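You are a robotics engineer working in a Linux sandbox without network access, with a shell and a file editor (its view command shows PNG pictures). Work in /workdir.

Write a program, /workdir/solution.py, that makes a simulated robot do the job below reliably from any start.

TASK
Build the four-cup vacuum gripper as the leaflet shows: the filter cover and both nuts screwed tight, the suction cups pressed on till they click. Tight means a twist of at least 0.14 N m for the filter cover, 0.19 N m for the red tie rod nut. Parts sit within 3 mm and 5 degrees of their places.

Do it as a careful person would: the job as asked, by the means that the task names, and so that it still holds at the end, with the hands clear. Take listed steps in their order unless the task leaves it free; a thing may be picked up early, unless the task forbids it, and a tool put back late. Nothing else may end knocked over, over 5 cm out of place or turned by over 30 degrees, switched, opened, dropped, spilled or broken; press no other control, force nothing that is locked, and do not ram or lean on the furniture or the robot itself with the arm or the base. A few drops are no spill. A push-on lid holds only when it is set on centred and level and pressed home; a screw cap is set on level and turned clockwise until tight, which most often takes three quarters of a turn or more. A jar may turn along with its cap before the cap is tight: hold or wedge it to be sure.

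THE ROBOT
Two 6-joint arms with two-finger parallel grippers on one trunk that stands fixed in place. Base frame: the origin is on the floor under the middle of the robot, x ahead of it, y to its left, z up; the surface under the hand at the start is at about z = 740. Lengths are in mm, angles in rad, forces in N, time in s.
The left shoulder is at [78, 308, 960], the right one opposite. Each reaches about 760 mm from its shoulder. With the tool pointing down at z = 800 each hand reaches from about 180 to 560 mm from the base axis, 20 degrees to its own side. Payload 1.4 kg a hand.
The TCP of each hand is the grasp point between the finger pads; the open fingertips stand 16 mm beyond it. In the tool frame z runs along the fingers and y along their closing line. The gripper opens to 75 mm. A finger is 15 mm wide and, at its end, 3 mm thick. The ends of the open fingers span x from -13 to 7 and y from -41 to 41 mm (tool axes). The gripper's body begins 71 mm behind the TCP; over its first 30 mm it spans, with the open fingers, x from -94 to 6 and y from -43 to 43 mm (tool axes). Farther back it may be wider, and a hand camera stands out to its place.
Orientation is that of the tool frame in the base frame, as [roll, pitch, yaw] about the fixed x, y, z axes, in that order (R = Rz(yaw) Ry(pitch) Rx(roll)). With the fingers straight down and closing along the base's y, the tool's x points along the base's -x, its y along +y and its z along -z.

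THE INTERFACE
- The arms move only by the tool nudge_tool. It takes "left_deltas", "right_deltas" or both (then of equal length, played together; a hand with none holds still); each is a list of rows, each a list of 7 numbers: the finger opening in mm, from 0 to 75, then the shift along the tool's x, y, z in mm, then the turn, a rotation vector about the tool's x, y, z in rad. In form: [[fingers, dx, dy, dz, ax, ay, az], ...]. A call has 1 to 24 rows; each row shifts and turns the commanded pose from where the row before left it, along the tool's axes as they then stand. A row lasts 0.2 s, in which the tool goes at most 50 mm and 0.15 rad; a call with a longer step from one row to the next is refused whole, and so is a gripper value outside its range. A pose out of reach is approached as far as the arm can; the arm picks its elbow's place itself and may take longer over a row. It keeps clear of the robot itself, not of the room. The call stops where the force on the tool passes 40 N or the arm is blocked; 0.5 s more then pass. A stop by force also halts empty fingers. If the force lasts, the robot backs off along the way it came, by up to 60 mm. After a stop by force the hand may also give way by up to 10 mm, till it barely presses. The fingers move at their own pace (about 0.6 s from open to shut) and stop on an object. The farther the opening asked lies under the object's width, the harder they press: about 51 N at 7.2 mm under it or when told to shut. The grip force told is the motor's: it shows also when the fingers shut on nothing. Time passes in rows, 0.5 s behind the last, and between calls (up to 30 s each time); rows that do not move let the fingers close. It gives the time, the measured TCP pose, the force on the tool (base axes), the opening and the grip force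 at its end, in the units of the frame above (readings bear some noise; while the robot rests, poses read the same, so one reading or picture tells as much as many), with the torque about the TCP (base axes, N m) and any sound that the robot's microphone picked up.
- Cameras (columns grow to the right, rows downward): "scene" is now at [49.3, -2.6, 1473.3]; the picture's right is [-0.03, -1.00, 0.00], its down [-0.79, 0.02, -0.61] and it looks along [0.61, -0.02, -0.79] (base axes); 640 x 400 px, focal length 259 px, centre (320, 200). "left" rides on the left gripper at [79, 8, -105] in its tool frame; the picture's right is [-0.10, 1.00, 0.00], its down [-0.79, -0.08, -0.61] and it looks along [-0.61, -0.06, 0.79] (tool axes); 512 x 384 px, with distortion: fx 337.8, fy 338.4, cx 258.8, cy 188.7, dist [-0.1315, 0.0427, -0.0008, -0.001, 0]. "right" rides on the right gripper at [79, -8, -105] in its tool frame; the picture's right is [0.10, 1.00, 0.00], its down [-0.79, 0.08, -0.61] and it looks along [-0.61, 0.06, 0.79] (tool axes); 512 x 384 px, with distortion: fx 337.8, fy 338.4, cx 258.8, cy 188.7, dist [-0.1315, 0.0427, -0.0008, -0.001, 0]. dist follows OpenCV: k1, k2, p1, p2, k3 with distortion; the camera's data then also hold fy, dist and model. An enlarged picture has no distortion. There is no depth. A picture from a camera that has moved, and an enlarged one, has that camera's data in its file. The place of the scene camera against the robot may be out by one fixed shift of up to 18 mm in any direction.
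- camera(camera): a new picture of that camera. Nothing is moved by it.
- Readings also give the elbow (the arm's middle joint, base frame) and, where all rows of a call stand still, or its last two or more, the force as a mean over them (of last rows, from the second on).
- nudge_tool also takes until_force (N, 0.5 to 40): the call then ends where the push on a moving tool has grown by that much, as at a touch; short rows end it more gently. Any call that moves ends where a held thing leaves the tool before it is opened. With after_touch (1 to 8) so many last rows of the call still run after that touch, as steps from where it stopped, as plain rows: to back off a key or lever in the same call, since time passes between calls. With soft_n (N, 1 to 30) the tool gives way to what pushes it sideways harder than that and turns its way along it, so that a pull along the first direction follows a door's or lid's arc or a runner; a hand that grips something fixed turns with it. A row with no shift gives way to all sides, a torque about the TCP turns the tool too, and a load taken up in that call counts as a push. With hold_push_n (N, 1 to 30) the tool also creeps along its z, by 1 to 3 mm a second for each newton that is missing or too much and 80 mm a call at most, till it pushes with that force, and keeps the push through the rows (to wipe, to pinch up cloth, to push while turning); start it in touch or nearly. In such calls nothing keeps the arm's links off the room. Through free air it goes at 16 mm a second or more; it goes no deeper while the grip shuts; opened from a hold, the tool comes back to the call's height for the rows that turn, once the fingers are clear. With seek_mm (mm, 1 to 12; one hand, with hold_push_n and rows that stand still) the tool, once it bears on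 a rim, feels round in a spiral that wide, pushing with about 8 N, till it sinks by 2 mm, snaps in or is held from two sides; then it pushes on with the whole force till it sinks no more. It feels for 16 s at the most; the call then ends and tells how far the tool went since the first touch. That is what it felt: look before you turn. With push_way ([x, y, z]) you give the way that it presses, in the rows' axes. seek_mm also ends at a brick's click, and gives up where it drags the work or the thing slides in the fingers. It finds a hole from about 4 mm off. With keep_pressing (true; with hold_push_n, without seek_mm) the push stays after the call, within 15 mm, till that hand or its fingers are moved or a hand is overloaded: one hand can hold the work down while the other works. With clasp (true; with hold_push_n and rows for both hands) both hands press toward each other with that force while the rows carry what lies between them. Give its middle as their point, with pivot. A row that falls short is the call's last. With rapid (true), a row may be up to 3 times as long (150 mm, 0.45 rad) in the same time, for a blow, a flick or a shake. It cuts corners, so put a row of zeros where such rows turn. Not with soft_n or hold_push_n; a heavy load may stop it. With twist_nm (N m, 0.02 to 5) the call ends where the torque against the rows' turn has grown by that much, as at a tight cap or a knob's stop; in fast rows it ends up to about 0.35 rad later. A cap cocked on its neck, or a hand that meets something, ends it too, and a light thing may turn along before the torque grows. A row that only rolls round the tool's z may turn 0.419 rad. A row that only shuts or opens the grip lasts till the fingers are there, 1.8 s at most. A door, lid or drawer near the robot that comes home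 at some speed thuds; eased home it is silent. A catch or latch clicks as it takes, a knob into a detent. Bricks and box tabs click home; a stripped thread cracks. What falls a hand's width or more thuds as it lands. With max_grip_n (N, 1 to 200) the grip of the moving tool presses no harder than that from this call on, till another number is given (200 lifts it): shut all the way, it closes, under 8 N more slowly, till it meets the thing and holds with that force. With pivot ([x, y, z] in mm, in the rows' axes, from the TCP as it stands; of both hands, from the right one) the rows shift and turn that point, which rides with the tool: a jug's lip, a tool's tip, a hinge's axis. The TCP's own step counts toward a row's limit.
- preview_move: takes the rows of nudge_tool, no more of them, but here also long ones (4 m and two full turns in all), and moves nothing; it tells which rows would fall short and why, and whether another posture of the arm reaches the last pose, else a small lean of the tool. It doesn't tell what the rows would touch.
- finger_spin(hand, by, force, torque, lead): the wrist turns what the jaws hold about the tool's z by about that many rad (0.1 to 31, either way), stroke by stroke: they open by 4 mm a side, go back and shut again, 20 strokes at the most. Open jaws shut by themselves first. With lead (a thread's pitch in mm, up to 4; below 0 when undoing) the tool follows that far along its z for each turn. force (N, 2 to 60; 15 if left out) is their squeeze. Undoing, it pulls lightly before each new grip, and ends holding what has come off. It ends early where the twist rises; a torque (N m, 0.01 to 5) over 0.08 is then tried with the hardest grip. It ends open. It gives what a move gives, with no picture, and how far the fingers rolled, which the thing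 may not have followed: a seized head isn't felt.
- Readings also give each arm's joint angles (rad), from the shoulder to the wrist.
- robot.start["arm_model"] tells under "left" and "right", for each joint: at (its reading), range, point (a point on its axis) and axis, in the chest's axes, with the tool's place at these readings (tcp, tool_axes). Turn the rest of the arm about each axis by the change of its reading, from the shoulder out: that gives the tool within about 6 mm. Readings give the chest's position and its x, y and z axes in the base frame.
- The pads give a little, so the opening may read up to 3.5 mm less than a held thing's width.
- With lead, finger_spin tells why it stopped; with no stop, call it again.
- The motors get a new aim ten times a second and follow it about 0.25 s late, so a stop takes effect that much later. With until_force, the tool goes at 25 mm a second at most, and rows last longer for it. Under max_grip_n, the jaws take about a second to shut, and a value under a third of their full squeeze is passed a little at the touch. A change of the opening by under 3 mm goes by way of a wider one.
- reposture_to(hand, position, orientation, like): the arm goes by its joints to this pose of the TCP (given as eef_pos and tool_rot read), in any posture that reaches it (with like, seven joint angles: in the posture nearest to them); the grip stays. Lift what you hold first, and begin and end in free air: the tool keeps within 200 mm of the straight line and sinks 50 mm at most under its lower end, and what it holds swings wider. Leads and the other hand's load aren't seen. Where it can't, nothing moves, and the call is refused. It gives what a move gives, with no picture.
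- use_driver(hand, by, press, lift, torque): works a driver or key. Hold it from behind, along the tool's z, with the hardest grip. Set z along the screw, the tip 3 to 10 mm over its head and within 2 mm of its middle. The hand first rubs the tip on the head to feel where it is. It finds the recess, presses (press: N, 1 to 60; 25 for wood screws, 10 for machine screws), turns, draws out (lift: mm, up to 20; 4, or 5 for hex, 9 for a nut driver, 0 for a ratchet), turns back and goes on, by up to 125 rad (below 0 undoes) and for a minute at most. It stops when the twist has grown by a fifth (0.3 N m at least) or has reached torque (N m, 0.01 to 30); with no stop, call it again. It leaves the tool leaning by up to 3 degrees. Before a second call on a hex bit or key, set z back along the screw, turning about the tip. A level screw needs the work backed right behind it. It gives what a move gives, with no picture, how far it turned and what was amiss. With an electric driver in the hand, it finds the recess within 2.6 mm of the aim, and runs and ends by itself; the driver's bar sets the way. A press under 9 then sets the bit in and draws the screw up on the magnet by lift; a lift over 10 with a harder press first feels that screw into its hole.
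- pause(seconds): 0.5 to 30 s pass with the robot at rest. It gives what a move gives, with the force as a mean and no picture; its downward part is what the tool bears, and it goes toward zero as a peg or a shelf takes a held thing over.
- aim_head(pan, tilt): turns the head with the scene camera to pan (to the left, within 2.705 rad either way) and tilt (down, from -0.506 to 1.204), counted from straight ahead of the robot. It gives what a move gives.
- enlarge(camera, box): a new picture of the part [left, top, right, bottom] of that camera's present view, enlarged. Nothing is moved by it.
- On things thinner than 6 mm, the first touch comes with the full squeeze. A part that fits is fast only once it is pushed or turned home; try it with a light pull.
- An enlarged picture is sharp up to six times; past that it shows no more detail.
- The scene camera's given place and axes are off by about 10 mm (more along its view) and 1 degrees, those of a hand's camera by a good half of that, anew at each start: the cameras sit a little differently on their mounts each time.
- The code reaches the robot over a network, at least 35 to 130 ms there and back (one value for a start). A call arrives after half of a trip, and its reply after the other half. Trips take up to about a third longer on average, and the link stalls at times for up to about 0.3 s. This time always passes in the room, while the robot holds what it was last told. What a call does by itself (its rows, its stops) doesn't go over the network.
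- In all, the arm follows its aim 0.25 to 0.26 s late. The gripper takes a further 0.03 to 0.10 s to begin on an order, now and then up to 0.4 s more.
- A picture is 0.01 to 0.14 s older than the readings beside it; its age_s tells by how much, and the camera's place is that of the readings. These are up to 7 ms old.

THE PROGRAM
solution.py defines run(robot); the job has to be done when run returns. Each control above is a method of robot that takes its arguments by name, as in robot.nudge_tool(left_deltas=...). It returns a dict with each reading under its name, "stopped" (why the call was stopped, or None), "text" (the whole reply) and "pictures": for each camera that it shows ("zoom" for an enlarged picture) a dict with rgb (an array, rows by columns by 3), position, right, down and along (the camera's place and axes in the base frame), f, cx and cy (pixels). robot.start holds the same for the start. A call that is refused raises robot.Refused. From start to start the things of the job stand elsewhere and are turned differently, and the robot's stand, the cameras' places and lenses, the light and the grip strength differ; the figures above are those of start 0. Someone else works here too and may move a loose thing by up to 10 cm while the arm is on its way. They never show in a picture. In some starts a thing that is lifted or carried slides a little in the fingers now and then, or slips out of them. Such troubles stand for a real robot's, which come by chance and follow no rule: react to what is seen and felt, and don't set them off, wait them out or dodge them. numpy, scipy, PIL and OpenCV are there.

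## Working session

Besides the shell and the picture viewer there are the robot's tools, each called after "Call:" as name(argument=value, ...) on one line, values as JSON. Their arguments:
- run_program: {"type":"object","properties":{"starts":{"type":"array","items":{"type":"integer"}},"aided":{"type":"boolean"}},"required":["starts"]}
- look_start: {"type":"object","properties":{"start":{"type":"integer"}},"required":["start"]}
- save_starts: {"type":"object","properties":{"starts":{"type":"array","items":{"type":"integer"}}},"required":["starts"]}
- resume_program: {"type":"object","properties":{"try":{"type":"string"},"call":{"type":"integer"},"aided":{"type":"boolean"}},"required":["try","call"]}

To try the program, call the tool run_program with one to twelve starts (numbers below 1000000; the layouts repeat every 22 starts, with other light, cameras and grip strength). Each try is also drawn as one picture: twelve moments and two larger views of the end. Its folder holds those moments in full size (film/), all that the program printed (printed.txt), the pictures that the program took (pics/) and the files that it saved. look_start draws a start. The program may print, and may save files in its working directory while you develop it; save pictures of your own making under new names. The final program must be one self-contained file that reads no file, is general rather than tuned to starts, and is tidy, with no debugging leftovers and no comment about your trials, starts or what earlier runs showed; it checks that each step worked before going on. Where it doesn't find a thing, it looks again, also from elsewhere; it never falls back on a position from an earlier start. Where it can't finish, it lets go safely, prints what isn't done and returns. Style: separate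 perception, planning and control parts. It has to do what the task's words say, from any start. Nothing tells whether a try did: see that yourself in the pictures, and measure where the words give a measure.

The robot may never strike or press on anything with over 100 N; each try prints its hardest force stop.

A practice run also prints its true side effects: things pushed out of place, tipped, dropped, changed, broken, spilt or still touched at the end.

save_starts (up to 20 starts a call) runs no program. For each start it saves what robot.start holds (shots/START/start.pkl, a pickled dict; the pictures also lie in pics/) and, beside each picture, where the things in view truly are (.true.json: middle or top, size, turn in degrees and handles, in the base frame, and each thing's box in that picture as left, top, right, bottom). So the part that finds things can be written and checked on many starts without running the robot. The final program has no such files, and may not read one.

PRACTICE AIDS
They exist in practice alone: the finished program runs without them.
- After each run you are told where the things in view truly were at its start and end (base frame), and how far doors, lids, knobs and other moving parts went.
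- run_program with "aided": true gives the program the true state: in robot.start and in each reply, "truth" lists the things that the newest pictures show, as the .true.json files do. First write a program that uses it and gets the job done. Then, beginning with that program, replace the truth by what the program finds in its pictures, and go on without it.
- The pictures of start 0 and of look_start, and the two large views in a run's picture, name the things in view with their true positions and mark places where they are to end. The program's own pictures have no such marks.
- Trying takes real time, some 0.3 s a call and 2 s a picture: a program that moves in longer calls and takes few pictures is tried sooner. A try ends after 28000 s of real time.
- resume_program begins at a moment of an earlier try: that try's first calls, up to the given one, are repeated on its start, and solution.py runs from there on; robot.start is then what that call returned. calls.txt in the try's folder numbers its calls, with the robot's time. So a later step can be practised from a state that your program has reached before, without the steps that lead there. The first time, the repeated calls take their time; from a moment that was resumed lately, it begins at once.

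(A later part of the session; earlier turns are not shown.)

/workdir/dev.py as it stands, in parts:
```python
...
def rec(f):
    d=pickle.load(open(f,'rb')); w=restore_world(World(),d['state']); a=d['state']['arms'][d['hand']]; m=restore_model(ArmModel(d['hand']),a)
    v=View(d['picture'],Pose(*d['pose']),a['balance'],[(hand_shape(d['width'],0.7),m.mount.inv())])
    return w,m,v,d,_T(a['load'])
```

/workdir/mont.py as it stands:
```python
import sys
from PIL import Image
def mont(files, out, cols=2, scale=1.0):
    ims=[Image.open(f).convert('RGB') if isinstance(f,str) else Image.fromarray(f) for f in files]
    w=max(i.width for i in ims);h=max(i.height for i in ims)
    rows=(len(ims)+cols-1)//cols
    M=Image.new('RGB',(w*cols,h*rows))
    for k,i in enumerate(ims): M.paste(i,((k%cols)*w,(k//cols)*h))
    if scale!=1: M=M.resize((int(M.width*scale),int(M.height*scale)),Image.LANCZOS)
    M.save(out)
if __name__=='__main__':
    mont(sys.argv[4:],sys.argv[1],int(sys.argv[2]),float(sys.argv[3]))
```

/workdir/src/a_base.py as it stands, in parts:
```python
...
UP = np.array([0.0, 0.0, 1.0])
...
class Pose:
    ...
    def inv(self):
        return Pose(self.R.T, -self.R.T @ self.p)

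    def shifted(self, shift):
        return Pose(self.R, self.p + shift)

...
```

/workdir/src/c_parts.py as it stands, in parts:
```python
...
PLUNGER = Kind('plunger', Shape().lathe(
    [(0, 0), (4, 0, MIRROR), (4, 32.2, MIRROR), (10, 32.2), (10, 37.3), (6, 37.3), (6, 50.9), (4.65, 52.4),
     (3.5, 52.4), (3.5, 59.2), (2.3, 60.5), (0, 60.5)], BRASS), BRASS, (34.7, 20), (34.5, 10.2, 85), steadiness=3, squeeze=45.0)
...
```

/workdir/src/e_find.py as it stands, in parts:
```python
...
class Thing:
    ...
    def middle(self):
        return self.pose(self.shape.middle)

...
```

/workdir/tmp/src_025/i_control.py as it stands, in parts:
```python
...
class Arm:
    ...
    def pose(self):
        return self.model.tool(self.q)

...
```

View /workdir/tmp/a.png

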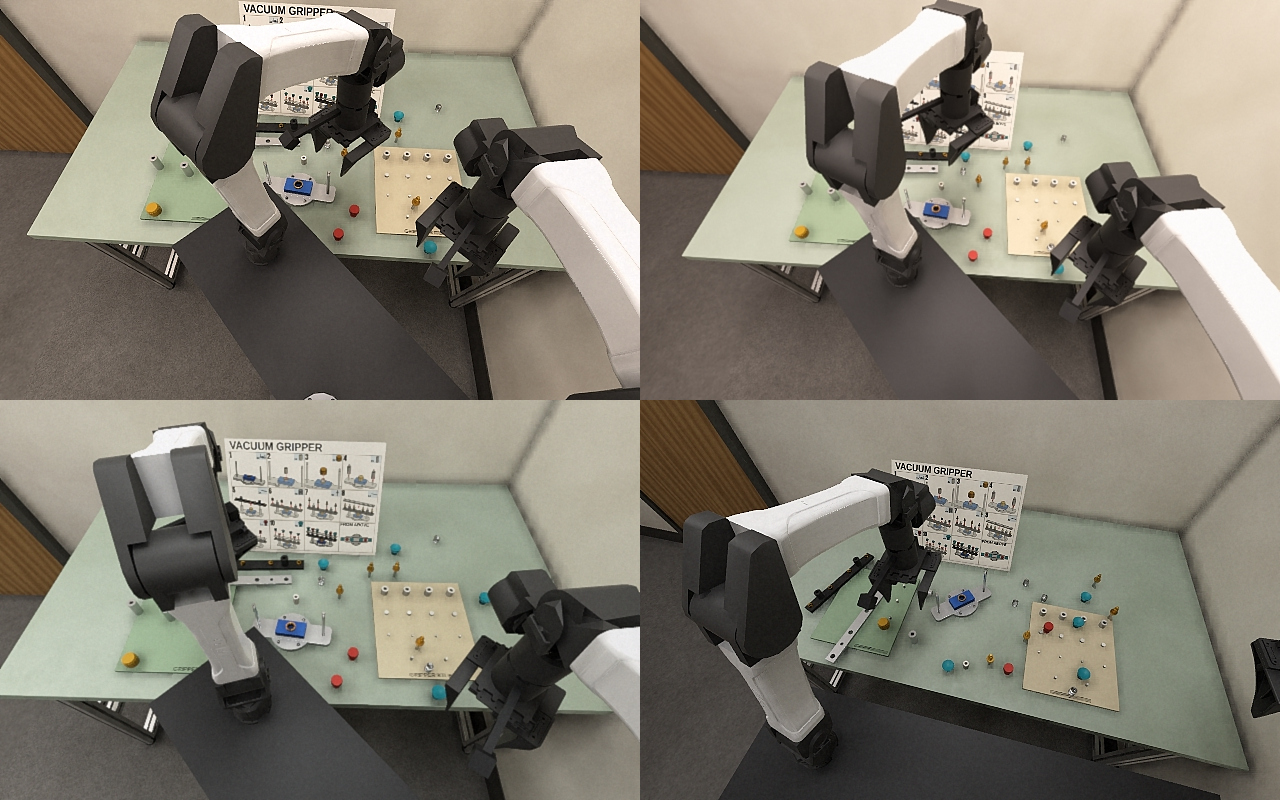

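```bash
cd /workdir && cat tmp/lg.sh; for s in 28 47 40 33 53 27 32; do echo == $s; grep -n -B3 -A1 SETBACK runs/026_start$s/log.txt | cut -c1-190 | head -$([ $s = 40 ] && echo 14 || echo 48); done
```

```text
#!/bin/bash
# lg.sh run from to : compact log lines between calls
awk -F'[][ ]' -v a=$2 -v b=$3 '$2>=a && $2<=b' runs/$1/log.txt | sed -E 's/ +/ /g; s/\[ /[/g; s/ \]/]/g; s/^\[([0-9]+) [0-9]+s\]/\1/' | cut -c1-${4:-170}
== 28
7-[88 121s] PLAN flange [448.56 171.96 796.  ] l dir-88 lean18 sl18 op55 > l dir-110 lean18 sl18 op55 0.1 final
8-[90 137s] sight flange 0.77 0.75 [ 0.11 -1.4   0.35] [-0.  -0.1 -0.5] TRUE[  5.4 -11.6  -0.4] tilt0 yaw-88.0
9-[93 142s] at grip [ 0.73 -0.08  0.59] [-0.1 -0.2  0.1]
10:[96 146s] SETBACK the flange has slipped out of the fingers
11:[97 147s] SETBACK the arm was stopped on its way: stopped in row 1 (left hand): the held thing left the tool; the commanded pose is now the measured one
12-[115 152s] SURVEY missing [] TRUE[  5.8 -12.8  -0. ] tilt0 yaw-89.0
--
36-[158 247s] CHECKPOINT before filter cover 0.0
37-[158 247s] PLAN filter cover [569.12 231.28 751.78] l dir-105 lean0 sl0 op48 > l dir15 lean0 sl0 op42 1.0 final
38-[160 252s] sight filter cover 0.0 0.0 [  447.1  -2170.22    -0.03] [0.  0.1 0. ] TRUE[-507.2 2169.     0.2] tilt0 yaw35.0
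39:[160 252s] SETBACK the filter cover is not where it was
40-[178 258s] SURVEY missing [] TRUE[  5.1 -13.1   0. ] tilt0 yaw-110.0
--
221-[549 877s] again [14.6  18.26  1.96] [ 3.9 -3.   0.1]
222-[552 883s] again [ 8.89 11.14 -3.12] [ 2.6 -1.8 -0.1]
223-[553 885s] again [ 6.96  9.77 -3.02] [ 2.1 -1.5 -0. ]
224:[554 887s] SETBACK a pose is out of reach
225-[557 892s] load 0.54 [-0.05 -0.03  0.05] [-0.  -0.1  0. ] at [ 2.57 -0.11 12.11] 16.1 TRUE[30.8 24.8 24.2] tilt7 yaw-177.0
--
505-[1174 1935s] before [0. 0. 0.] [ 0.94 -0.05  5.44] [-0.  -0.1  0. ]
506-[1175 1937s]   tap [ 0.9   1.75 12.41] [ 0.5 -0.6  0.1] [0.3, 1.4, 4.9]
507-[1176 1954s]   seek [ 1.41  2.19 11.71] [-0.4 -1.2 -1.1] [-1.0, -0.2, 6.6] 
508:[1177 1955s] SETBACK a pose is out of reach
509-[1180 1959s] load 0.61 [-0.1   0.03  0.09] [-0.2 -0.1 -0. ] at [-0.18  0.    9.46] 25.0 TRUE[  4.9 -13.6  -2.9] tilt1 yaw-176.0
--
611-[1411 2427s] sight suction cup 0.54 0.72 [-8.53  7.8  -0.89] [-0.2 -0.2 -0. ] 
612-[1412 2429s] again [ -6.08   5.43 -15.66] [0.9 2.2 0. ]
613-[1413 2432s] again [ -4.07   4.11 -13.31] [1.  1.4 0.3]
614:[1415 2435s] SETBACK the hand does not get where it should
615-[1433 2441s] SURVEY missing [] TRUE[  5.9 -13.5  -0. ] tilt0 yaw-119.0
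== 47
79-[248 430s] before [-0.25 -1.75  0.  ] [-0.68 -2.16  3.14] [0.  0.  0.1]
80-[249 432s]   tap [-0.23 -0.33 -1.05] [0.  0.  0.1] [-0.2, -0.4, 3.1]
81-[250 449s]   seek [ 0.87  0.35 -1.97] [-1.4  0.6 -0.4] [-2.0, 0.6, 4.4] 
82:[253 454s] SETBACK the filter element does not go into its place
83-[257 462s] load 0.74 [-0.24 -0.04  0.3 ] [ 0.1 -0.1  0. ] at [-1.52 -0.15  4.47] 15.8 TRUE[-9.5 -4.2  0.1] tilt1 yaw-73.0
--
164-[448 774s] PLAN spacer [550.58 564.75 762.02] l dir30 lean18 sl18 op39 > l dir0 lean18 sl18 op39 0.6 final
165-[450 779s] sight spacer 0.52 0.44 [1.74 1.35 0.84] [0.3 0.3 0.1] TRUE[-12.5  -5.   -0.9] tilt0 yaw101.0
166-[453 784s] at grip [ 0.05  0.02 -3.25] [ 0.1 -0.1  0.1]
167:[456 788s] SETBACK the spacer has slipped out of the fingers
168-[474 793s] SURVEY missing [] TRUE[-13.2  -1.3   0. ] tilt0 yaw-116.0
--
290-[706 1166s] load 0.61 [-0.02 -0.01  0.02] [0. 0. 0.] at [-3.64 -0.23  8.78] 16.6 TRUE[-14.6  -3.5   3.5] tilt1 yaw125.0
291-[709 1171s] before [-1.25 -1.5   0.  ] [-0.28 -1.79  1.87] [0.1 0.2 0.1]
292-[710 1173s]   tap [ 0.3  -0.11 -3.58] [-0.7 -0.3  0. ] [-0.1, 0.2, 3.1]
293:[713 1178s] SETBACK the spring does not go into its place
294-[716 1185s] load 0.55 [ 0.07  0.1  -0.01] [0. 0. 0.] at [-3.58 -0.13  8.77] 16.6 TRUE[-11.8  -3.1   2.4] tilt0 yaw66.0
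--
337-[827 1325s] load 0.66 [-0.02  0.02  0.02] [-0.  0. -0.] at [-4.83 -0.11  8.44] 16.6 TRUE[-14.9  -2.9   2.9] tilt0 yaw97.0
338-[830 1330s] before [-0.5  -1.25  0.  ] [-0.06 -1.34  2.36] [-0.   0.1  0. ]
339-[831 1332s]   tap [ 0.81 -0.41 -2.54] [-0.1 -0.1  0. ] [-0.4, 0.4, 4.0]
340:[834 1337s] SETBACK the spring does not go into its place
341-[837 1344s] load 0.54 [ 0.56 -0.04  0.07] [0. 0. 0.] at [-4.28 -0.15  8.51] 16.6 TRUE[-11.1  -4.4   0.7] tilt1 yaw100.0
--
525-[1229 2054s] assembly 0.75 1080 [-0.07 -0.32  0.57] [-0.  -0.1 -0.2] TRUE[-12.9  -0.6  -0.6] tilt0 yaw-119.0
526-[1231 2057s] assembly 0.8 1097 [ 1.03 -0.42  1.21] [ 0.  -0.1 -0.2] TRUE[-13.9  -0.1  -1.2] tilt0 yaw-119.0
527-[1232 2057s] load 0.28 [-0.22 -0.05  0.07] [-0.1  0.7  0. ] at [-2.88  0.43  9.11] 24.6 TRUE[ 65.2 138.  -26.9] tilt0 yaw149.0
528:[1232 2057s] SETBACK the nut does not lie in the fingers as it should
529-[1236 2071s] load 0.35 [  6.81  -0.66 -12.82] [ 4.5  2.5 -0.2] at [ 3.94 -0.23 -3.72] 24.6 TRUE[-45.5 184.7  57.3] tilt0 yaw149.0
530-[1236 2071s] put down 0.0
531-[1237 2077s] again [ -0.72  -0.75 -10.12] [-0.7 -0.4  0.3]
532-[1238 2079s] again [-0.81 -0.86 -9.83] [-0.5  0.3  0.1]
533:[1240 2082s] SETBACK the hand does not get where it should
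534:[1242 2087s] SETBACK the arm was stopped on its way: stopped in row 13 (right hand): the held thing left the tool; the commanded pose is now the measured one
535-[1261 2091s] SURVEY missing [] TRUE[-13.2  -1.   -0. ] tilt0 yaw-119.0
--
642-[1483 2564s] load 0.83 [0.78 0.59 0.63] [-17.2  -1.4   0.3] at [-1.34  0.6   9.84] 29.8 
643-[1483 2564s] put down 0.0
644-[1484 2568s] again [ -4.96  -5.4  -11.58] [-2.1  0.1  0. ]
645:[1489 2575s] SETBACK a pose is out of reach
646-[1508 2583s] SURVEY missing [] TRUE[-13.   -1.2  -0. ] tilt0 yaw-120.0
== 40
114-[321 534s] sight spacer 0.95 0.79 [-0.53  0.07 -0.78] [ 0.4  0.6 -0.1] TRUE[19.5 -2.5  0.8] tilt0 yaw-45.0
115-[324 539s] at grip [ 0.11 -0.35 -0.22] [ 0.2  0.1 -0.1]
116-[327 542s] load 0.91 [ 0.25 -0.05 -0.27] [ 0.2 -0.   0. ] at [-1.87 -0.05  8.88] 21.0 TRUE[19.5 -2.   0.6] tilt0 yaw-44.0
117:[328 547s] SETBACK the arm was stopped on its way: stopped in row 19 (left hand): the held thing left the tool; the commanded pose is now the measured one
118-[347 552s] SURVEY missing [] TRUE[20.3 -0.7 -0. ] tilt0 yaw-108.0
--
227-[554 893s] CHECKPOINT before plunger 40.0
228-[554 893s] PLAN plunger [ 246.77 -193.8   778.23] l dir45 lean-6 sl-6 op37 > l dir75 lean-6 sl-6 op37 0.4 final
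229-[556 897s] sight plunger 0.0 0.0 [-73.51 318.36  -7.98] [-0.   0.3  0. ] TRUE[195.6 -70.6  52.8] tilt0 yaw101.0
230:[556 897s] SETBACK the plunger is not where it was
231-[574 903s] SURVEY missing [('plunger', 1)] TRUE[20.5 -0.9 -0. ] tilt0 yaw-108.0
--
263-[639 1013s] VERIFY plunger 0.6 0.76 TRUE[20.4 -0.5 -1.7] tilt0 yaw160.0
264-[639 1013s] CHECKPOINT before plunger 120.0
== 33
6-[86 109s] SITE [310. 110. 740.] 90 ['suction cup']
7-[86 109s] PLAN suction cup [348.77  98.2  752.49] l dir0 lean0 sl0 op49 > l dir30 lean0 sl0 op49 1.0 final
8-[88 125s] sight suction cup 0.0 0.0 [1904.88 1736.14    0.01] [ 0.   0.1 -0. ] 
9:[88 125s] SETBACK the suction cup is not where it was
10-[106 130s] SURVEY missing [] TRUE[-0.9  7.3  0. ] tilt0 yaw56.0
--
365-[806 1348s] VERIFY nut 0.5 0.73 TRUE[ 188.7 -284.2 -100.6] tilt0 yaw116.0
366-[819 1362s] TIGHTEN 9.0 [0.11 0.09 0.16 0.18 0.14 0.17 0.2  0.19 0.19 0.23] [-2.86 -1.97 -0.87] [-0.8  0.7  2.7] 
367-[823 1366s] assembly 0.29 608 [-3.17 -1.15  0.02] [ 0.  -0.  -0.3] TRUE[-15.8  11.2  -0. ] tilt0 yaw-110.0
368:[823 1366s] SETBACK the flange is not where it was
369-[841 1371s] SURVEY missing [] TRUE[ 0.1  7.3 -0. ] tilt0 yaw-110.0
--
446-[1004 1740s] VERIFY nut -0.4 0.76 TRUE[ 1.   8.2 -0.8] tilt0 yaw105.0
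447-[1015 1753s] TIGHTEN 9.0 [0.1  0.12 0.29 0.23 0.32 0.23 0.31 0.27] [-3.35 -0.74 -1.04] [-0.6  0.1  3.5] 
448-[1020 1758s] assembly 0.41 1099 [ 2.43 -4.16 -0.03] [-0.1 -0.  -4.2] TRUE[3.2 7.3 0. ] tilt0 yaw-120.0
449:[1020 1758s] SETBACK the flange is not where it was
450-[1038 1764s] SURVEY missing [] TRUE[-0.5  7.7 -0. ] tilt0 yaw-120.0
== 53
231-[562 905s] load 0.62 [-0.03 -0.    0.06] [ 0. -0. -0.] at [-2.52  0.12  7.92] 16.4 TRUE[-4.  -6.7  2.8] tilt0 yaw-45.0
232-[565 911s] before [ 1.75 -1.    0.  ] [ 1.79 -1.5   1.88] [0.  0.4 0. ]
233-[566 913s]   tap [ 0.72 -0.87 -2.59] [-0.2 -0.4 -0.2] [1.5, 0.8, 3.4]
234:[569 918s] SETBACK the spring does not go into its place
235-[572 924s] load 0.61 [ 0.14 -0.03 -0.02] [ 0. -0. -0.] at [-2.39  0.09  7.89] 16.4 TRUE[-1.5 -8.3  2.6] tilt1 yaw-75.0
--
388-[937 1469s] CHECKPOINT before nut -80.0
389-[937 1469s] PLAN nut [509.37 180.   757.5 ] l dir75 lean0 sl0 op42 > l dir45 lean0 sl0 op42 0.4 final
390-[940 1478s] sight nut 0.0 0.0 [-355.59 1598.91   -2.  ] [ -0.2   0.2 149.9] TRUE[  293.2 -1602.9    -0.5] tilt0 yaw88.0
391:[940 1478s] SETBACK the nut is not where it was
392-[958 1483s] SURVEY missing [('nut', 1)] TRUE[-1.5 -6.  -0. ] tilt0 yaw-118.0
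--
470-[1151 1878s] SURVEY missing [] TRUE[-1.6 -6.7 -0. ] tilt0 yaw-124.0
471-[1151 1878s] PLAN nut [449.29 183.28 755.51] l dir60 lean0 sl0 op32 > l dir15 lean0 sl0 op42 1.0 final
472-[1153 1889s] sight nut 0.0 0.0 [-210.56 1858.35   -0.01] [ 0.2  0.1 -0. ] TRUE[  208.3 -1865.6    -0.5] tilt0 yaw88.0
473:[1153 1889s] SETBACK the nut is not where it was
474-[1171 1895s] SURVEY missing [] TRUE[-1.6 -6.7 -0. ] tilt0 yaw-124.0
== 27
6-[73 126s] SITE [360. -40. 740.] 60 ['suction cup']
7-[73 126s] PLAN suction cup [ 335.76 -106.34  752.49] r dir60 lean0 sl0 op49 > r dir60 lean0 sl0 op49 1.0 final
8-[75 141s] sight suction cup 0.0 0.0 [-700.43 1973.47    0.01] [0.1 0.  0. ] 
9:[75 141s] SETBACK the suction cup is not where it was
10-[86 146s] SURVEY missing [] TRUE[ -6.8 -29.7  -0. ] tilt0 yaw-89.0
== 32
225-[540 871s] load 0.44 [0.01 0.02 0.  ] [0. 0. 0.] at [ 4.69 -0.02  8.38] 17.1 TRUE[8.5 3.4 1.4] tilt0 yaw-103.0
226-[543 877s] before [0.25 2.   0.  ] [0.28 2.53 2.52] [ 0.  -0.  -0.2]
227-[544 879s]   tap [ 0.52  0.78 -0.68] [ 0.2 -0.2 -0.2] [0.4, 0.6, 5.4]
228:[547 884s] SETBACK the spring does not go into its place
229-[551 892s] load 0.5 [-3.36  0.2  -0.02] [ 0.  -0.1  0. ] at [1.33 0.18 8.36] 17.1 TRUE[ 1.  1. -0.] tilt1 yaw-163.0
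```

```bash
cd /workdir && cat tmp/four.py; ./py tmp/four.py 026_40/556 026_28/160 026_33/88 026_53/940; tmp/lg.sh 026_start40 500 575 | head -40; grep -n "plunger" runs/026_start40/log.txt | head -5 | cut -c1-200
```

```text
import cv2,sys,numpy as np,glob
ims=[]
for a in sys.argv[1:]:
    r,c=a.split('/'); f=sorted(glob.glob(f'/workdir/runs/{r.replace("_","_start")}/v{int(c):04d}_*.jpg'))[-1]
    im=cv2.imread(f); im=cv2.resize(im,(640,480),interpolation=cv2.INTER_AREA) if im.shape[1]<1200 else cv2.resize(im,(640,480),interpolation=cv2.INTER_AREA)
    cv2.putText(im,a,(5,20),0,.7,(0,0,255),2); ims.append(im)
n=2 if len(ims)<=4 else 3
while len(ims)%n: ims.append(0*ims[0])
im=np.vstack([np.hstack(ims[k:k+n]) for k in range(0,len(ims),n)])
cv2.imwrite('/workdir/tmp/a.png',im if n==2 else cv2.resize(im,None,fx=.8,fy=.8,interpolation=cv2.INTER_AREA))
505 sight spring 0.55 0.57 [0.37 -0.15 -0.02] [-0. -0. 0.] TRUE[22.4 -1.2 0.] tilt0 yaw22.0
505 PLAN spring [239.56 -90.82 749.98] l dir-105 lean0 sl0 op34 > l dir30 lean0 sl0 op34 0.0 final
508 sight spring 0.64 0.66 [1.07 -0.45 0.01] [-0.1 0.3 -0.] TRUE[21.3 -0.7 0.] tilt0 yaw22.0
511 at grip [-1.19 0.95 -0.66] [0.1 0.2 -0.2]
514 load 0.53 [0.89 0.1 0.04] [0. -0. 0.] at [-0.4 0.1 7.51] 16.8 TRUE[21.5 -1.7 0.2] tilt0 yaw22.0
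517 assembly 0.77 443 [1.44 -0.78 0.18] [0. 0.1 -0.2] TRUE[20.7 -0.9 -0.2] tilt0 yaw-108.0
519 assembly 0.77 604 [-0.01 0.05 0.12] [0. 0.1 0.1] TRUE[20.7 -0.9 -0.1] tilt0 yaw-108.0
520 load 0.62 [-0.1 0.09 0.03] [0. 0. 0.] at [-0.5 0.19 7.55] 16.8 TRUE[19. -1. 0.] tilt0 yaw157.0
523 before [0. 0. 0.] [0.1 -0.36 1.07] [0. -0.1 -0.]
524 tap [-0.88 -0.61 -8.21] [-0. -0. -0.1] [-2.8, 1.5, 0.9]
525 SHORT spring 0.0 [-0.08 0.53 -0.59] [-0. 0.1 0.1] [0.3, -0.8, 1.3]
529 assembly 0.74 503 [0.48 0.71 0.26] [0.1 0.1 0.] TRUE[20.2 -1.6 -0.3] tilt0 yaw-108.0
529 VERIFY spring -0.6 0.7 TRUE[18.6 -1.5 -0.3] tilt0 yaw157.0
529 CHECKPOINT before plunger -40.0
529 PLAN plunger [334.78 -81.86 770.25] l dir-150 lean0 sl0 op37 > l dir15 lean0 sl0 op37 0.0 final
532 sight plunger 0.81 0.63 [-1.46 -0.41 0.45] [0.1 -0. 0.] TRUE[22.7 0.3 -0.7] tilt0 yaw-63.0
535 at grip [0.14 0.76 -2.05] [0.1 0.2 0.]
538 load 0.71 [1.25 0.02 -0.17] [-0.6 -0.3 0.] at [0.46 0.02 8.69] 18.4 TRUE[22.2 -0.3 -1.3] tilt1 yaw-64.0
541 assembly 0.77 967 [-0.1 -0.92 0.07] [-0. -0. -0.1] TRUE[20.5 -0.7 -0.1] tilt0 yaw-108.0
543 assembly 0.76 959 [0.04 0.4 0.14] [-0. -0. 0.1] TRUE[20.4 -1.1 -0.1] tilt0 yaw-108.0
544 load 0.85 [0.09 -0. -0.12] [0. -0.1 0.] at [0.54 0.01 8.57] 18.4 TRUE[19.3 -1.3 -0.6] tilt0 yaw102.0
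548 before [0. 0. 0.] [-0.48 0.28 2.7] [-0.2 -0. -0.]
549 tap [0.17 -0.82 -6.25] [0.2 0.1 -0.1] [0.1, 0.3, -0.6]
550 SHORT plunger 0.0 [-0.28 -0.27 0.03] [0.1 -0.1 -0.1] [0.0, 0.3, 2.8]
554 assembly 0.75 1005 [-0.34 -0.64 0.52] [-0. -0. -0.2] TRUE[20.8 -0.5 -0.5] tilt0 yaw-108.0
554 VERIFY plunger 0.4 0.79 TRUE[20.4 0.4 -1.1] tilt0 yaw101.0
554 CHECKPOINT before plunger 40.0
554 PLAN plunger [246.77 -193.8 778.23] l dir45 lean-6 sl-6 op37 > l dir75 lean-6 sl-6 op37 0.4 final
556 sight plunger 0.0 0.0 [-73.51 318.36 -7.98] [-0. 0.3 0.] TRUE[195.6 -70.6 52.8] tilt0 yaw101.0
556 SETBACK the plunger is not where it was
574 SURVEY missing [('plunger', 1)] TRUE[20.5 -0.9 -0.] tilt0 yaw-108.0
574 PLAN plunger [275.76 -433.81 770.21] r dir0 lean0 sl0 op37 > r dir45 lean0 sl0 op37 1.6 stop
214:[529 851s] CHECKPOINT before plunger -40.0
215:[529 851s] PLAN plunger [334.78 -81.86 770.25] l dir-150 lean0 sl0 op37 > l dir15 lean0 sl0 op37 0.0 final
216:[532 858s] sight plunger 0.81 0.63 [-1.46 -0.41  0.45] [ 0.1 -0.   0. ] TRUE[22.7  0.3 -0.7] tilt0 yaw-63.0
224:[550 888s]   SHORT plunger 0.0 [-0.28 -0.27  0.03] [ 0.1 -0.1 -0.1] [0.0, 0.3, 2.8]
226:[554 893s] VERIFY plunger 0.4 0.79 TRUE[20.4  0.4 -1.1] tilt0 yaw101.0
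```

View /workdir/tmp/a.png

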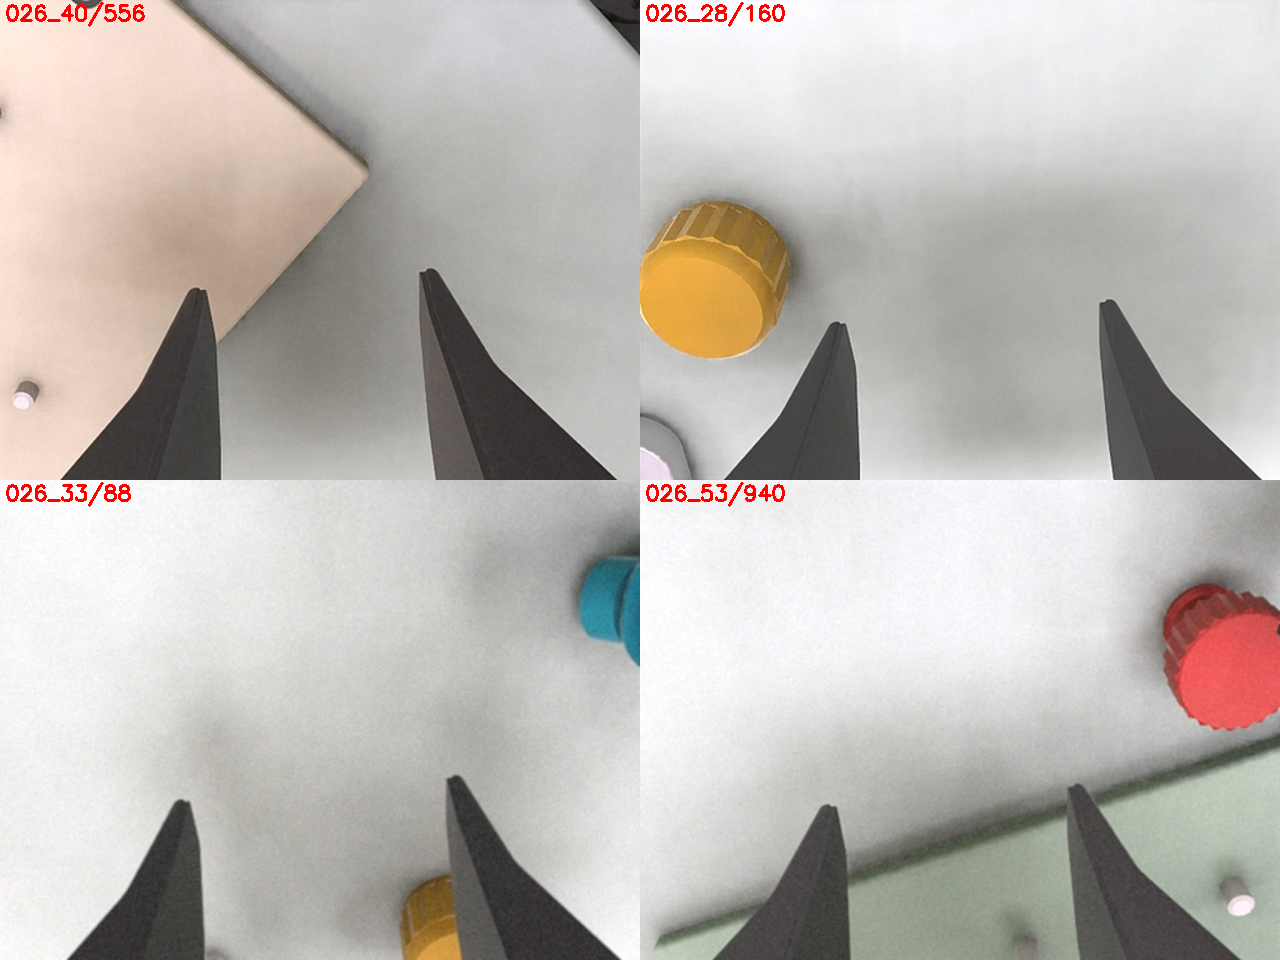

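```bash
cd /workdir && tmp/lg.sh 026_start40 347 505 | grep -E "PLAN|put down|SETB|again|sight" ; ls runs/026_start40/pics | tail -3; ls runs/026_start40/film; cat tmp/mv.sh
```

```text
347 PLAN spacer [289.06 131.86 750.82] l dir-97 lean48 sl-42 op33 > l dir-75 lean-42 sl-42 op39 2.0 stop
349 sight spacer 0.8 0.33 [-0.52 -1.01 0.23] [-0.2 0. -2.9] TRUE[19.4 0.3 -1.] tilt90 yaw171.0
358 put down 0.0
365 sight spacer 0.99 0.93 [1.54 -2.74 -1.36] [-0. -0. -0.] TRUE[16.6 -2.5 1.4] tilt0 yaw123.0
365 PLAN spacer [250.38 522.49 760.64] l dir0 lean0 sl0 op39 > l dir75 lean0 sl0 op39 0.1 final
367 sight spacer 0.68 0.52 [0.2 0.45 0.47] [0.4 0.2 0.] TRUE[16.4 -2.8 0.9] tilt0 yaw123.0
387 PLAN carrier bar [364.63 508.78 763.18] l dir126 lean-2 sl0 op49 > l dir-109 lean0 sl0 op49 0.0 final
389 sight carrier bar 0.89 0.83 [0.81 -1.39 0.49] [-0.4 0.2 -0.3] TRUE[15.5 -0.5 -0.7] tilt3 yaw126.0
419 PLAN spring [251.53 -129.21 750.] l dir-105 lean6 sl6 op34 > l dir45 lean6 sl6 op34 0.1 final
421 sight spring 0.74 0.65 [1.27 0.21 0.03] [0. -0.1 0.] TRUE[21.2 -1. -0.] tilt0 yaw45.0
442 PLAN spring [221.63 -7.74 750.] l dir-75 lean-6 sl-6 op34 > l dir-120 lean-6 sl-6 op34 0.1 final
444 sight spring 0.69 0.69 [-0.73 0.09 -0.02] [-0.3 -0.3 -0.2] TRUE[22.2 -1.4 0.] tilt0 yaw-154.0
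464 PLAN spring [340.76 -471.96 750.] r dir0 lean0 sl0 op34 > r dir75 lean0 sl0 op34 0.0 final
467 sight spring 0.54 0.27 [1.23 0.27 -0.01] [-0.2 -0.4 0.1] TRUE[24.1 1.7 0.] tilt0 yaw-78.0
487 PLAN spring [551.86 -160.4 750.] r dir120 lean-24 sl-24 op34 > r dir90 lean-24 sl-24 op34 1.3 stop
489 sight spring 0.43 0.36 [-2.36 1.79 -0.01] [0.3 0.4 -0.1] TRUE[23.4 0.7 0.] tilt0 yaw53.0
491 again [1.8 0.25 3.83] [0.4 -0.2 -0.3]
498 put down 0.0
505 sight spring 0.55 0.57 [0.37 -0.15 -0.02] [-0. -0. 0.] TRUE[22.4 -1.2 0.] tilt0 yaw22.0
505 PLAN spring [239.56 -90.82 749.98] l dir-105 lean0 sl0 op34 > l dir30 lean0 sl0 op34 0.0 final
995_zoom.png
998_zoom.json
998_zoom.png
00_0s.png
01_84s.png
02_145s.png
03_294s.png
04_553s.png
05_759s.png
06_1004s.png
07_1127s.png
08_1343s.png
09_1561s.png
10_1664s.png
11_1775s.png
#!/bin/bash
awk -F'[][ ]' -v a=$2 -v b=$3 '$2>=a && $2<=b' runs/$1/moves.txt | sed -E "s/'push_way': [^}]*//; s/; the commanded pose.*//" | cut -c1-${4:-200}
```

```bash
cd /workdir && python3 - <<'E'
import cv2,numpy as np
ims=[cv2.imread(f'runs/026_start40/film/{n}.png') for n in ('04_553s','05_759s','06_1004s')]
print(ims[0].shape)
ims=[cv2.resize(i[180:380,280:560],None,fx=2.3,fy=2.3,interpolation=cv2.INTER_CUBIC) for i in ims]
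import glob
a=cv2.imread('runs/026_start40/v0347_scan.jpg'); print(a.shape)
b=cv2.resize(a[a.shape[0]//2:, a.shape[1]*4//10:a.shape[1]*85//100],(ims[0].shape[1],ims[0].shape[0]))
cv2.imwrite('tmp/a.png',np.vstack([np.hstack([b,ims[0]]),np.hstack(ims[1:])]))
E
tmp/mv.sh 026_start40 486 508 170
```

```text
(400, 640, 3)
(892, 2552, 3)
[486 783.5] nudge r 6  p [346.8, -18.0, 863.6] F [-0.5, -1.5, -1.3] T [0.01, -0.01, 0.04] w 34.6 0.0 
[488 787.4] nudge r 11  p [577.8, -145.0, 810.0] F [-0.7, -1.0, 0.1] T [0.0, 0.02, -0.02] w 34.6 0.1 
[490 789.2] nudge r 5  p [575.6, -145.2, 787.9] F [-0.2, 1.0, 0.0] T [0.0, 0.01, 0.01] w 34.6 0.1 
[491 790.6] nudge r 4  p [572.3, -145.0, 776.5] F [0.7, 0.2, 0.4] T [0.01, -0.01, -0.03] w 34.6 0.0 
[492 792.0] nudge r 4  p [573.3, -145.5, 779.1] F [-0.4, -0.2, 0.1] T [-0.02, 0.01, 0.02] w 34.6 0.0 
[493 793.4] nudge r 4  p [574.0, -145.1, 765.5] F [0.9, 0.4, -0.4] T [0.0, -0.02, -0.01] w 34.6 0.1 
[494 794.7] nudge r 1 {'max_grip_n': 45.0} p [575.5, -144.6, 768.9] F [-1.06, -0.49, 0.45] T [-0.02, -0.04, 0.0] w 16.4 38.9 
[495 796.7] nudge r 7  p [573.3, -145.5, 801.3] F [-0.4, 0.7, -0.3] T [0.0, -0.03, -0.02] w 16.4 39.2 
[497 801.4] nudge r 19  p [268.5, -79.7, 793.2] F [0.1, -0.5, 0.6] T [0.0, -0.02, 0.01] w 16.4 39.0 
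[499 803.1] nudge r 4  p [265.7, -80.1, 777.7] F [-0.4, -0.3, 0.3] T [-0.01, -0.01, -0.02] w 16.4 38.7 
[500 804.5] nudge r 4  p [264.6, -80.5, 772.3] F [1.1, -1.2, 0.6] T [-0.03, 0.0, 0.04] w 16.4 39.0 
[501 805.9] nudge r 4  p [265.1, -80.2, 767.4] F [0.0, -1.0, 2.9] T [0.09, -0.03, -0.02] w 16.4 40.1 
[502 807.2] nudge r 4  p [264.8, -79.9, 767.7] F [-0.2, 1.0, 1.5] T [0.02, 0.01, -0.02] w 16.4 39.0 
[503 808.2] nudge r 1  p [264.7, -79.9, 767.6] F [-0.17, -0.59, 0.48] T [-0.05, 0.03, -0.01] w 34.2 0.1 
[504 810.0] nudge r 6  p [264.8, -81.5, 803.7] F [-0.2, 0.4, -0.5] T [0.03, 0.04, 0.0] w 34.2 0.0 
[506 815.2] nudge r 21  p [307.5, -452.7, 1149.9] F [0.3, -0.2, -0.8] T [-0.01, 0.04, -0.03] w 34.2 0.1 
[507 820.4] nudge l 22  p [250.2, -107.1, 807.2] F [1.3, -2.9, 0.2] T [0.03, 0.0, -0.01] w 34.4 0.0 
```

View /workdir/tmp/a.png

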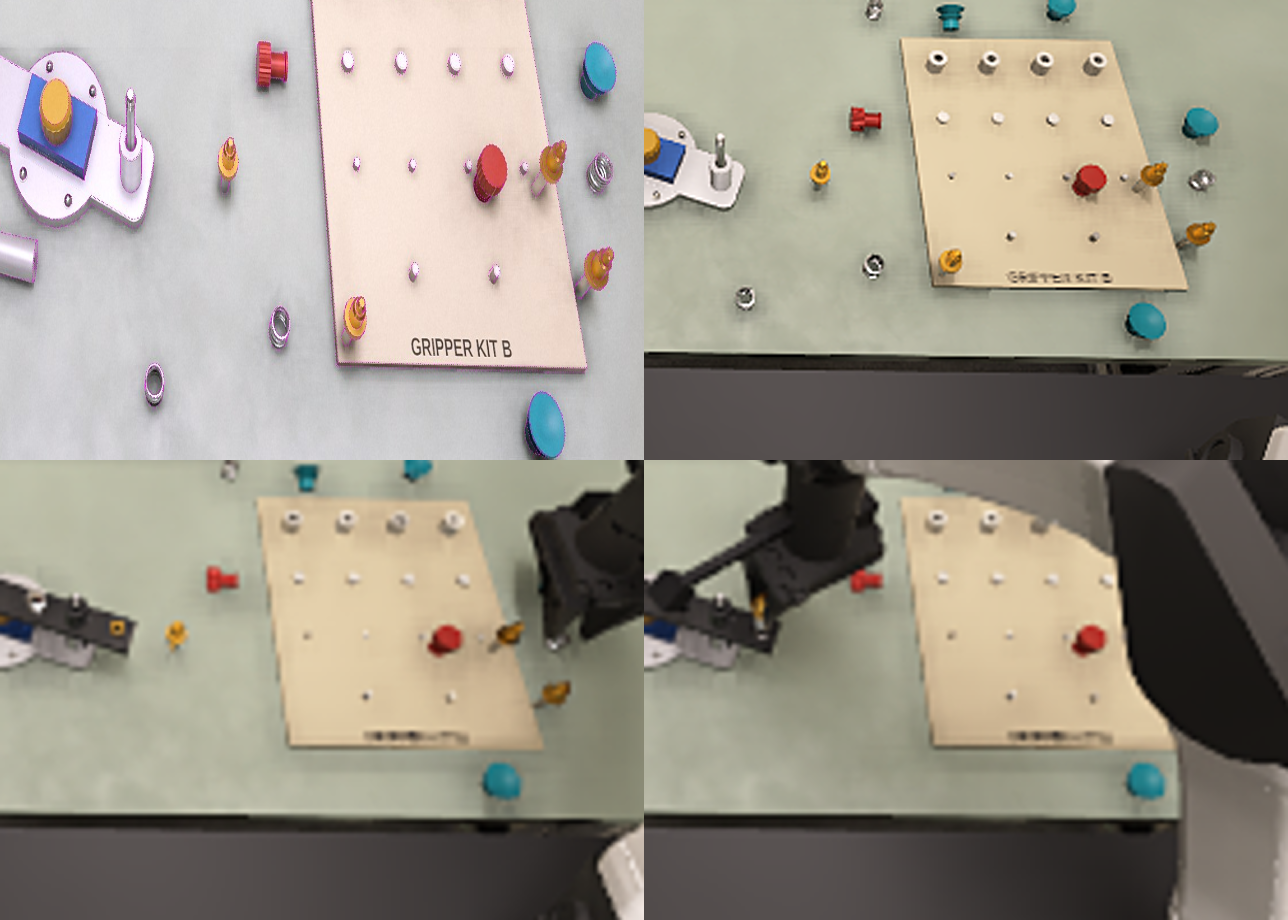

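```bash
cd /workdir && tmp/mv.sh 026_start40 418 446 150; ls runs/026_start40/v04[0-6]*.jpg | xargs -n1 basename | tr '\n' ' '; ./py tmp/four.py 026_40/421 026_40/427 026_40/430 026_40/444
```

```text
[418 679.3] nudge l 6  p [377.5, 85.0, 856.2] F [0.7, 0.0, -0.6] T [-0.01, 0.02, -0.02] w 49.4 0.0 
[420 683.6] nudge l 13  p [267.4, -143.3, 812.6] F [0.3, 0.2, 1.2] T [0.02, -0.01, 0.0] w 34.4 0.1 
[422 685.4] nudge l 5  p [266.8, -142.4, 790.1] F [-1.1, 2.8, 0.0] T [0.02, -0.01, -0.01] w 34.4 0.1 
[423 686.8] nudge l 4  p [265.7, -142.2, 783.0] F [0.0, -0.1, 0.4] T [0.01, -0.02, -0.03] w 34.4 0.1 
[424 688.2] nudge l 4  p [266.1, -143.9, 768.2] F [-0.7, 0.3, -0.2] T [-0.02, 0.01, 0.0] w 34.4 0.1 
[425 689.5] nudge l 1 {'max_grip_n': 45.0} p [265.5, -143.3, 766.1] F [0.42, -1.1, 0.62] T [-0.03, -0.01, -0.01] w 16.6 37.5 
[426 691.5] nudge l 7  p [265.3, -139.9, 799.1] F [-0.2, -0.8, -0.7] T [0.0, 0.03, -0.02] w 16.6 38.2 ['heard: thud']
[428 697.3] nudge l 24  p [340.7, 0.9, 896.7] F [0.5, -0.4, -0.2] T [-0.02, 0.01, -0.03] w 16.4 37.3 
[429 699.7] nudge l 9  p [365.5, 41.1, 874.7] F [0.2, -0.5, -0.5] T [0.0, -0.01, -0.07] w 16.4 37.4 
[431 701.9] nudge l 6  p [365.5, 43.1, 850.1] F [-1.1, 0.8, 0.9] T [0.03, 0.04, 0.0] w 16.4 37.8 
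[434 704.1] nudge l 4  p [366.0, 43.5, 844.6] F [-0.6, -1.1, -0.8] T [-0.02, -0.01, 0.01] w 16.4 37.2 
[435 705.5] nudge l 4  p [367.2, 44.2, 842.4] F [0.7, -0.2, 0.5] T [-0.01, 0.0, 0.0] w 16.4 37.5 
[436 706.9] nudge l 4  p [367.0, 44.1, 839.1] F [0.1, -0.2, -0.1] T [0.02, 0.01, 0.03] w 16.4 37.7 
[437 708.9] nudge l 7  p [366.5, 44.3, 829.9] F [0.9, 0.0, 2.5] T [0.04, 0.0, 0.01] w 16.4 36.9 
[438 710.2] nudge l 4  p [366.1, 44.0, 829.6] F [-0.4, 0.5, 3.1] T [0.02, -0.01, 0.03] w 16.4 37.4 
[439 711.6] nudge l 4  p [366.5, 43.7, 830.0] F [0.8, -0.8, 2.3] T [0.04, 0.02, 0.04] w 16.4 37.4 
[440 712.6] nudge l 1  p [365.3, 44.8, 827.2] F [0.18, -0.27, 0.13] T [0.01, 0.03, 0.0] w 34.4 0.1 
[441 714.4] nudge l 6  p [365.1, 45.4, 862.5] F [0.4, -0.3, 0.1] T [0.03, 0.01, 0.01] w 34.4 0.0 
[443 720.2] nudge l 22  p [236.5, -23.3, 808.3] F [0.4, 0.4, -0.6] T [-0.02, 0.03, 0.0] w 34.4 0.0 
[445 722.8] nudge l 6  p [232.2, -21.7, 783.1] F [-0.4, 0.1, -0.3] T [-0.03, -0.05, 0.0] w 34.4 0.1 
[446 724.2] nudge l 4  p [232.4, -22.2, 778.3] F [0.8, 0.1, 0.0] T [0.0, 0.01, 0.04] w 34.4 0.2 
v0408_assembly.jpg v0409_load.jpg v0419_assembly.jpg v0419_verify.jpg v0421_sight.jpg v0427_load.jpg v0430_assembly.jpg v0432_assembly.jpg v0433_load.jpg v0442_assembly.jpg v0442_verify.jpg v0444_sight.jpg v0450_load.jpg v0452_assembly.jpg v0454_assembly.jpg v0455_load.jpg v0464_assembly.jpg v0464_verify.jpg v0467_sight.jpg 
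```

View /workdir/tmp/a.png

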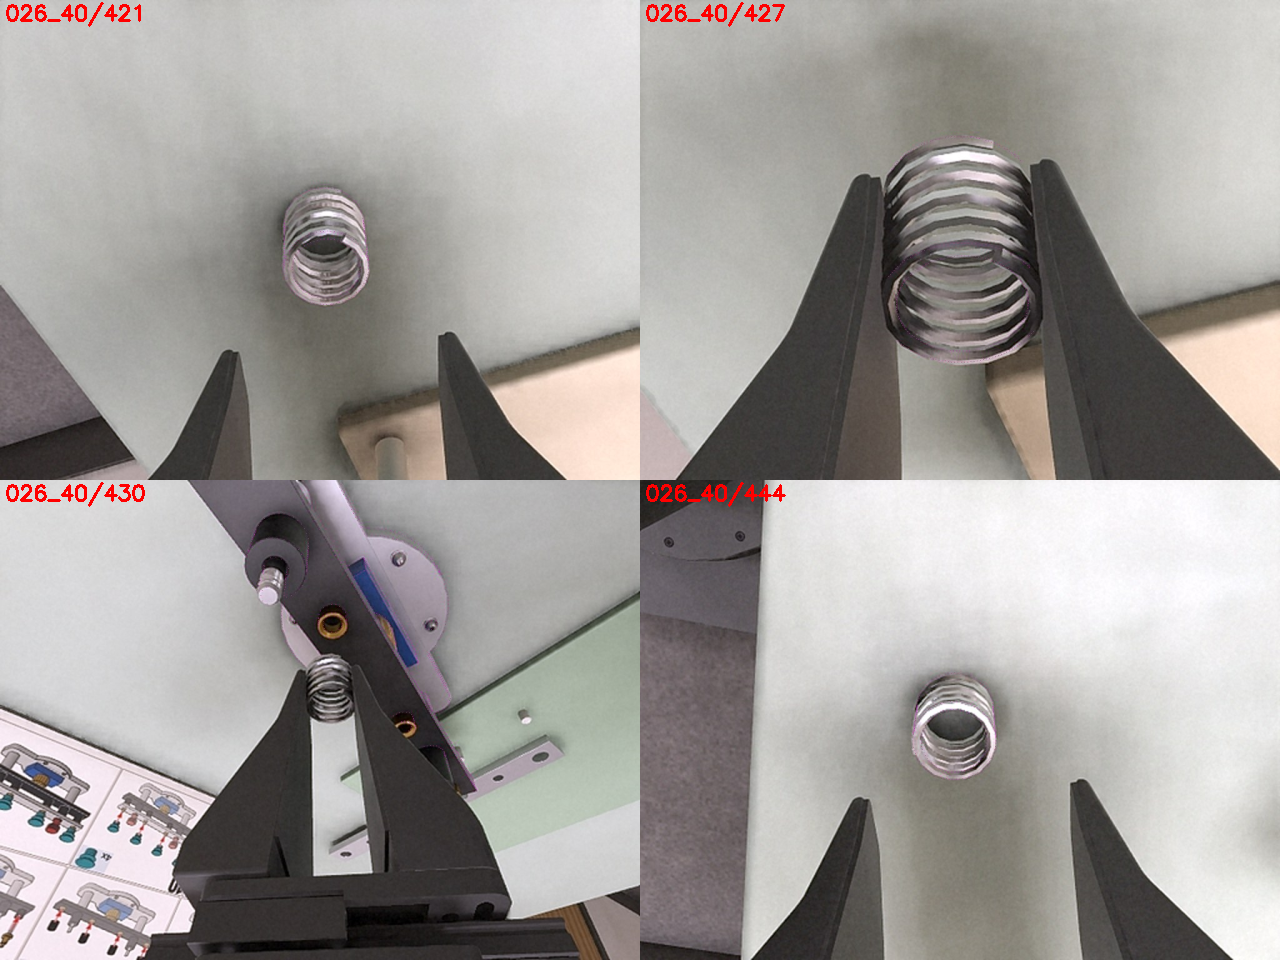

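```bash
cd /workdir && sed -n '/^FINGER/,$p' src/c_parts.py; cat > tmp/k1.py <<'E'
from dev import *
w,m,v,d,load=rec('runs/026_start40/v0427_load.pkl')
tool=m.tool(d['q'])
print(tool.p, tool.R)
for t in w.loose:
    if t.kind is PLUNGER and abs(t.middle[1]+194)<10:
        print(t.middle, t.pose.p)
        for dz in (33,40):
            T=tool.shifted(-dz*UP)
            print('tcp',T.p,'top',T.inv()(t.pose(PLUNGER.height*UP)),'collar',T.inv()(t.pose(45*UP)))
E
./py tmp/k1.py
```

```text
FINGER = [(16, 6, -6.7, 2.8, 0, 0), (-11, 6.1, -28.9, 7.6, 0, 0.7), (-44.5, 6.3, -60.6, 21.7, 2, 3.2),
          (-52, 7, -96, 27, 2.5, 4), (-72, 7, -96, 27, 2.5, 4)]


def nominal_mount(hand):
    s = SIDE[hand]
    axes = np.array([[-0.097 * s, 0.995, 0], [-0.787, -0.077 * s, -0.612], [-0.609, -0.06 * s, 0.791]])
    return Pose(Rotation.from_matrix(axes.T).as_matrix(), (79, 8 * s, -105))


def finger_sections(opening, side, margin=0.0):
    return [[(x, side * (opening / 2 + y), z + margin)
             for x, y in ((near + margin, inner - margin), (near + margin, thick + margin),
                          (far - margin, thick + margin), (far - margin, back - margin))]
            for z, near, far, thick, inner, back in FINGER]


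def finger_shape(opening, sections=3, margin=0.0):
    """Both fingers in the tool frame, with those of their edges that stand out in the hand's picture."""
    shape = Shape()
    for side in (-1, 1):
        corners = finger_sections(opening, side, margin)[:sections]
        for a, b in zip(corners, corners[1:]):
            shape.block(a + b, BLACK)
            shape.lines += [(a[1], b[1]), (a[3], b[3])]
        shape.lines += [(corners[0][0], corners[0][1]), (corners[0][0], corners[0][3])]
    return shape


def hand_shape(opening, margin):
    """All of the hand that hides things from its camera."""
    rack = list(itertools.product((-96, 7 + margin), (-70, 70), (-59 + margin, -90)))
    return finger_shape(opening, len(FINGER), margin).block(rack, BLACK)
[ 252.26 -124.83  794.11] [[ 0.26  0.97 -0.04]
 [ 0.96 -0.26 -0.09]
 [-0.1  -0.01 -1.  ]]
[ 246.77 -193.8   778.23] [ 246.91 -193.79  747.98]
tcp [ 252.26 -124.83  761.11] top [-72.4   11.8  -40.67] collar [-70.87  12.05 -25.25]
tcp [ 252.26 -124.83  754.11] top [-73.08  11.72 -47.64] collar [-71.55  11.97 -32.22]
```

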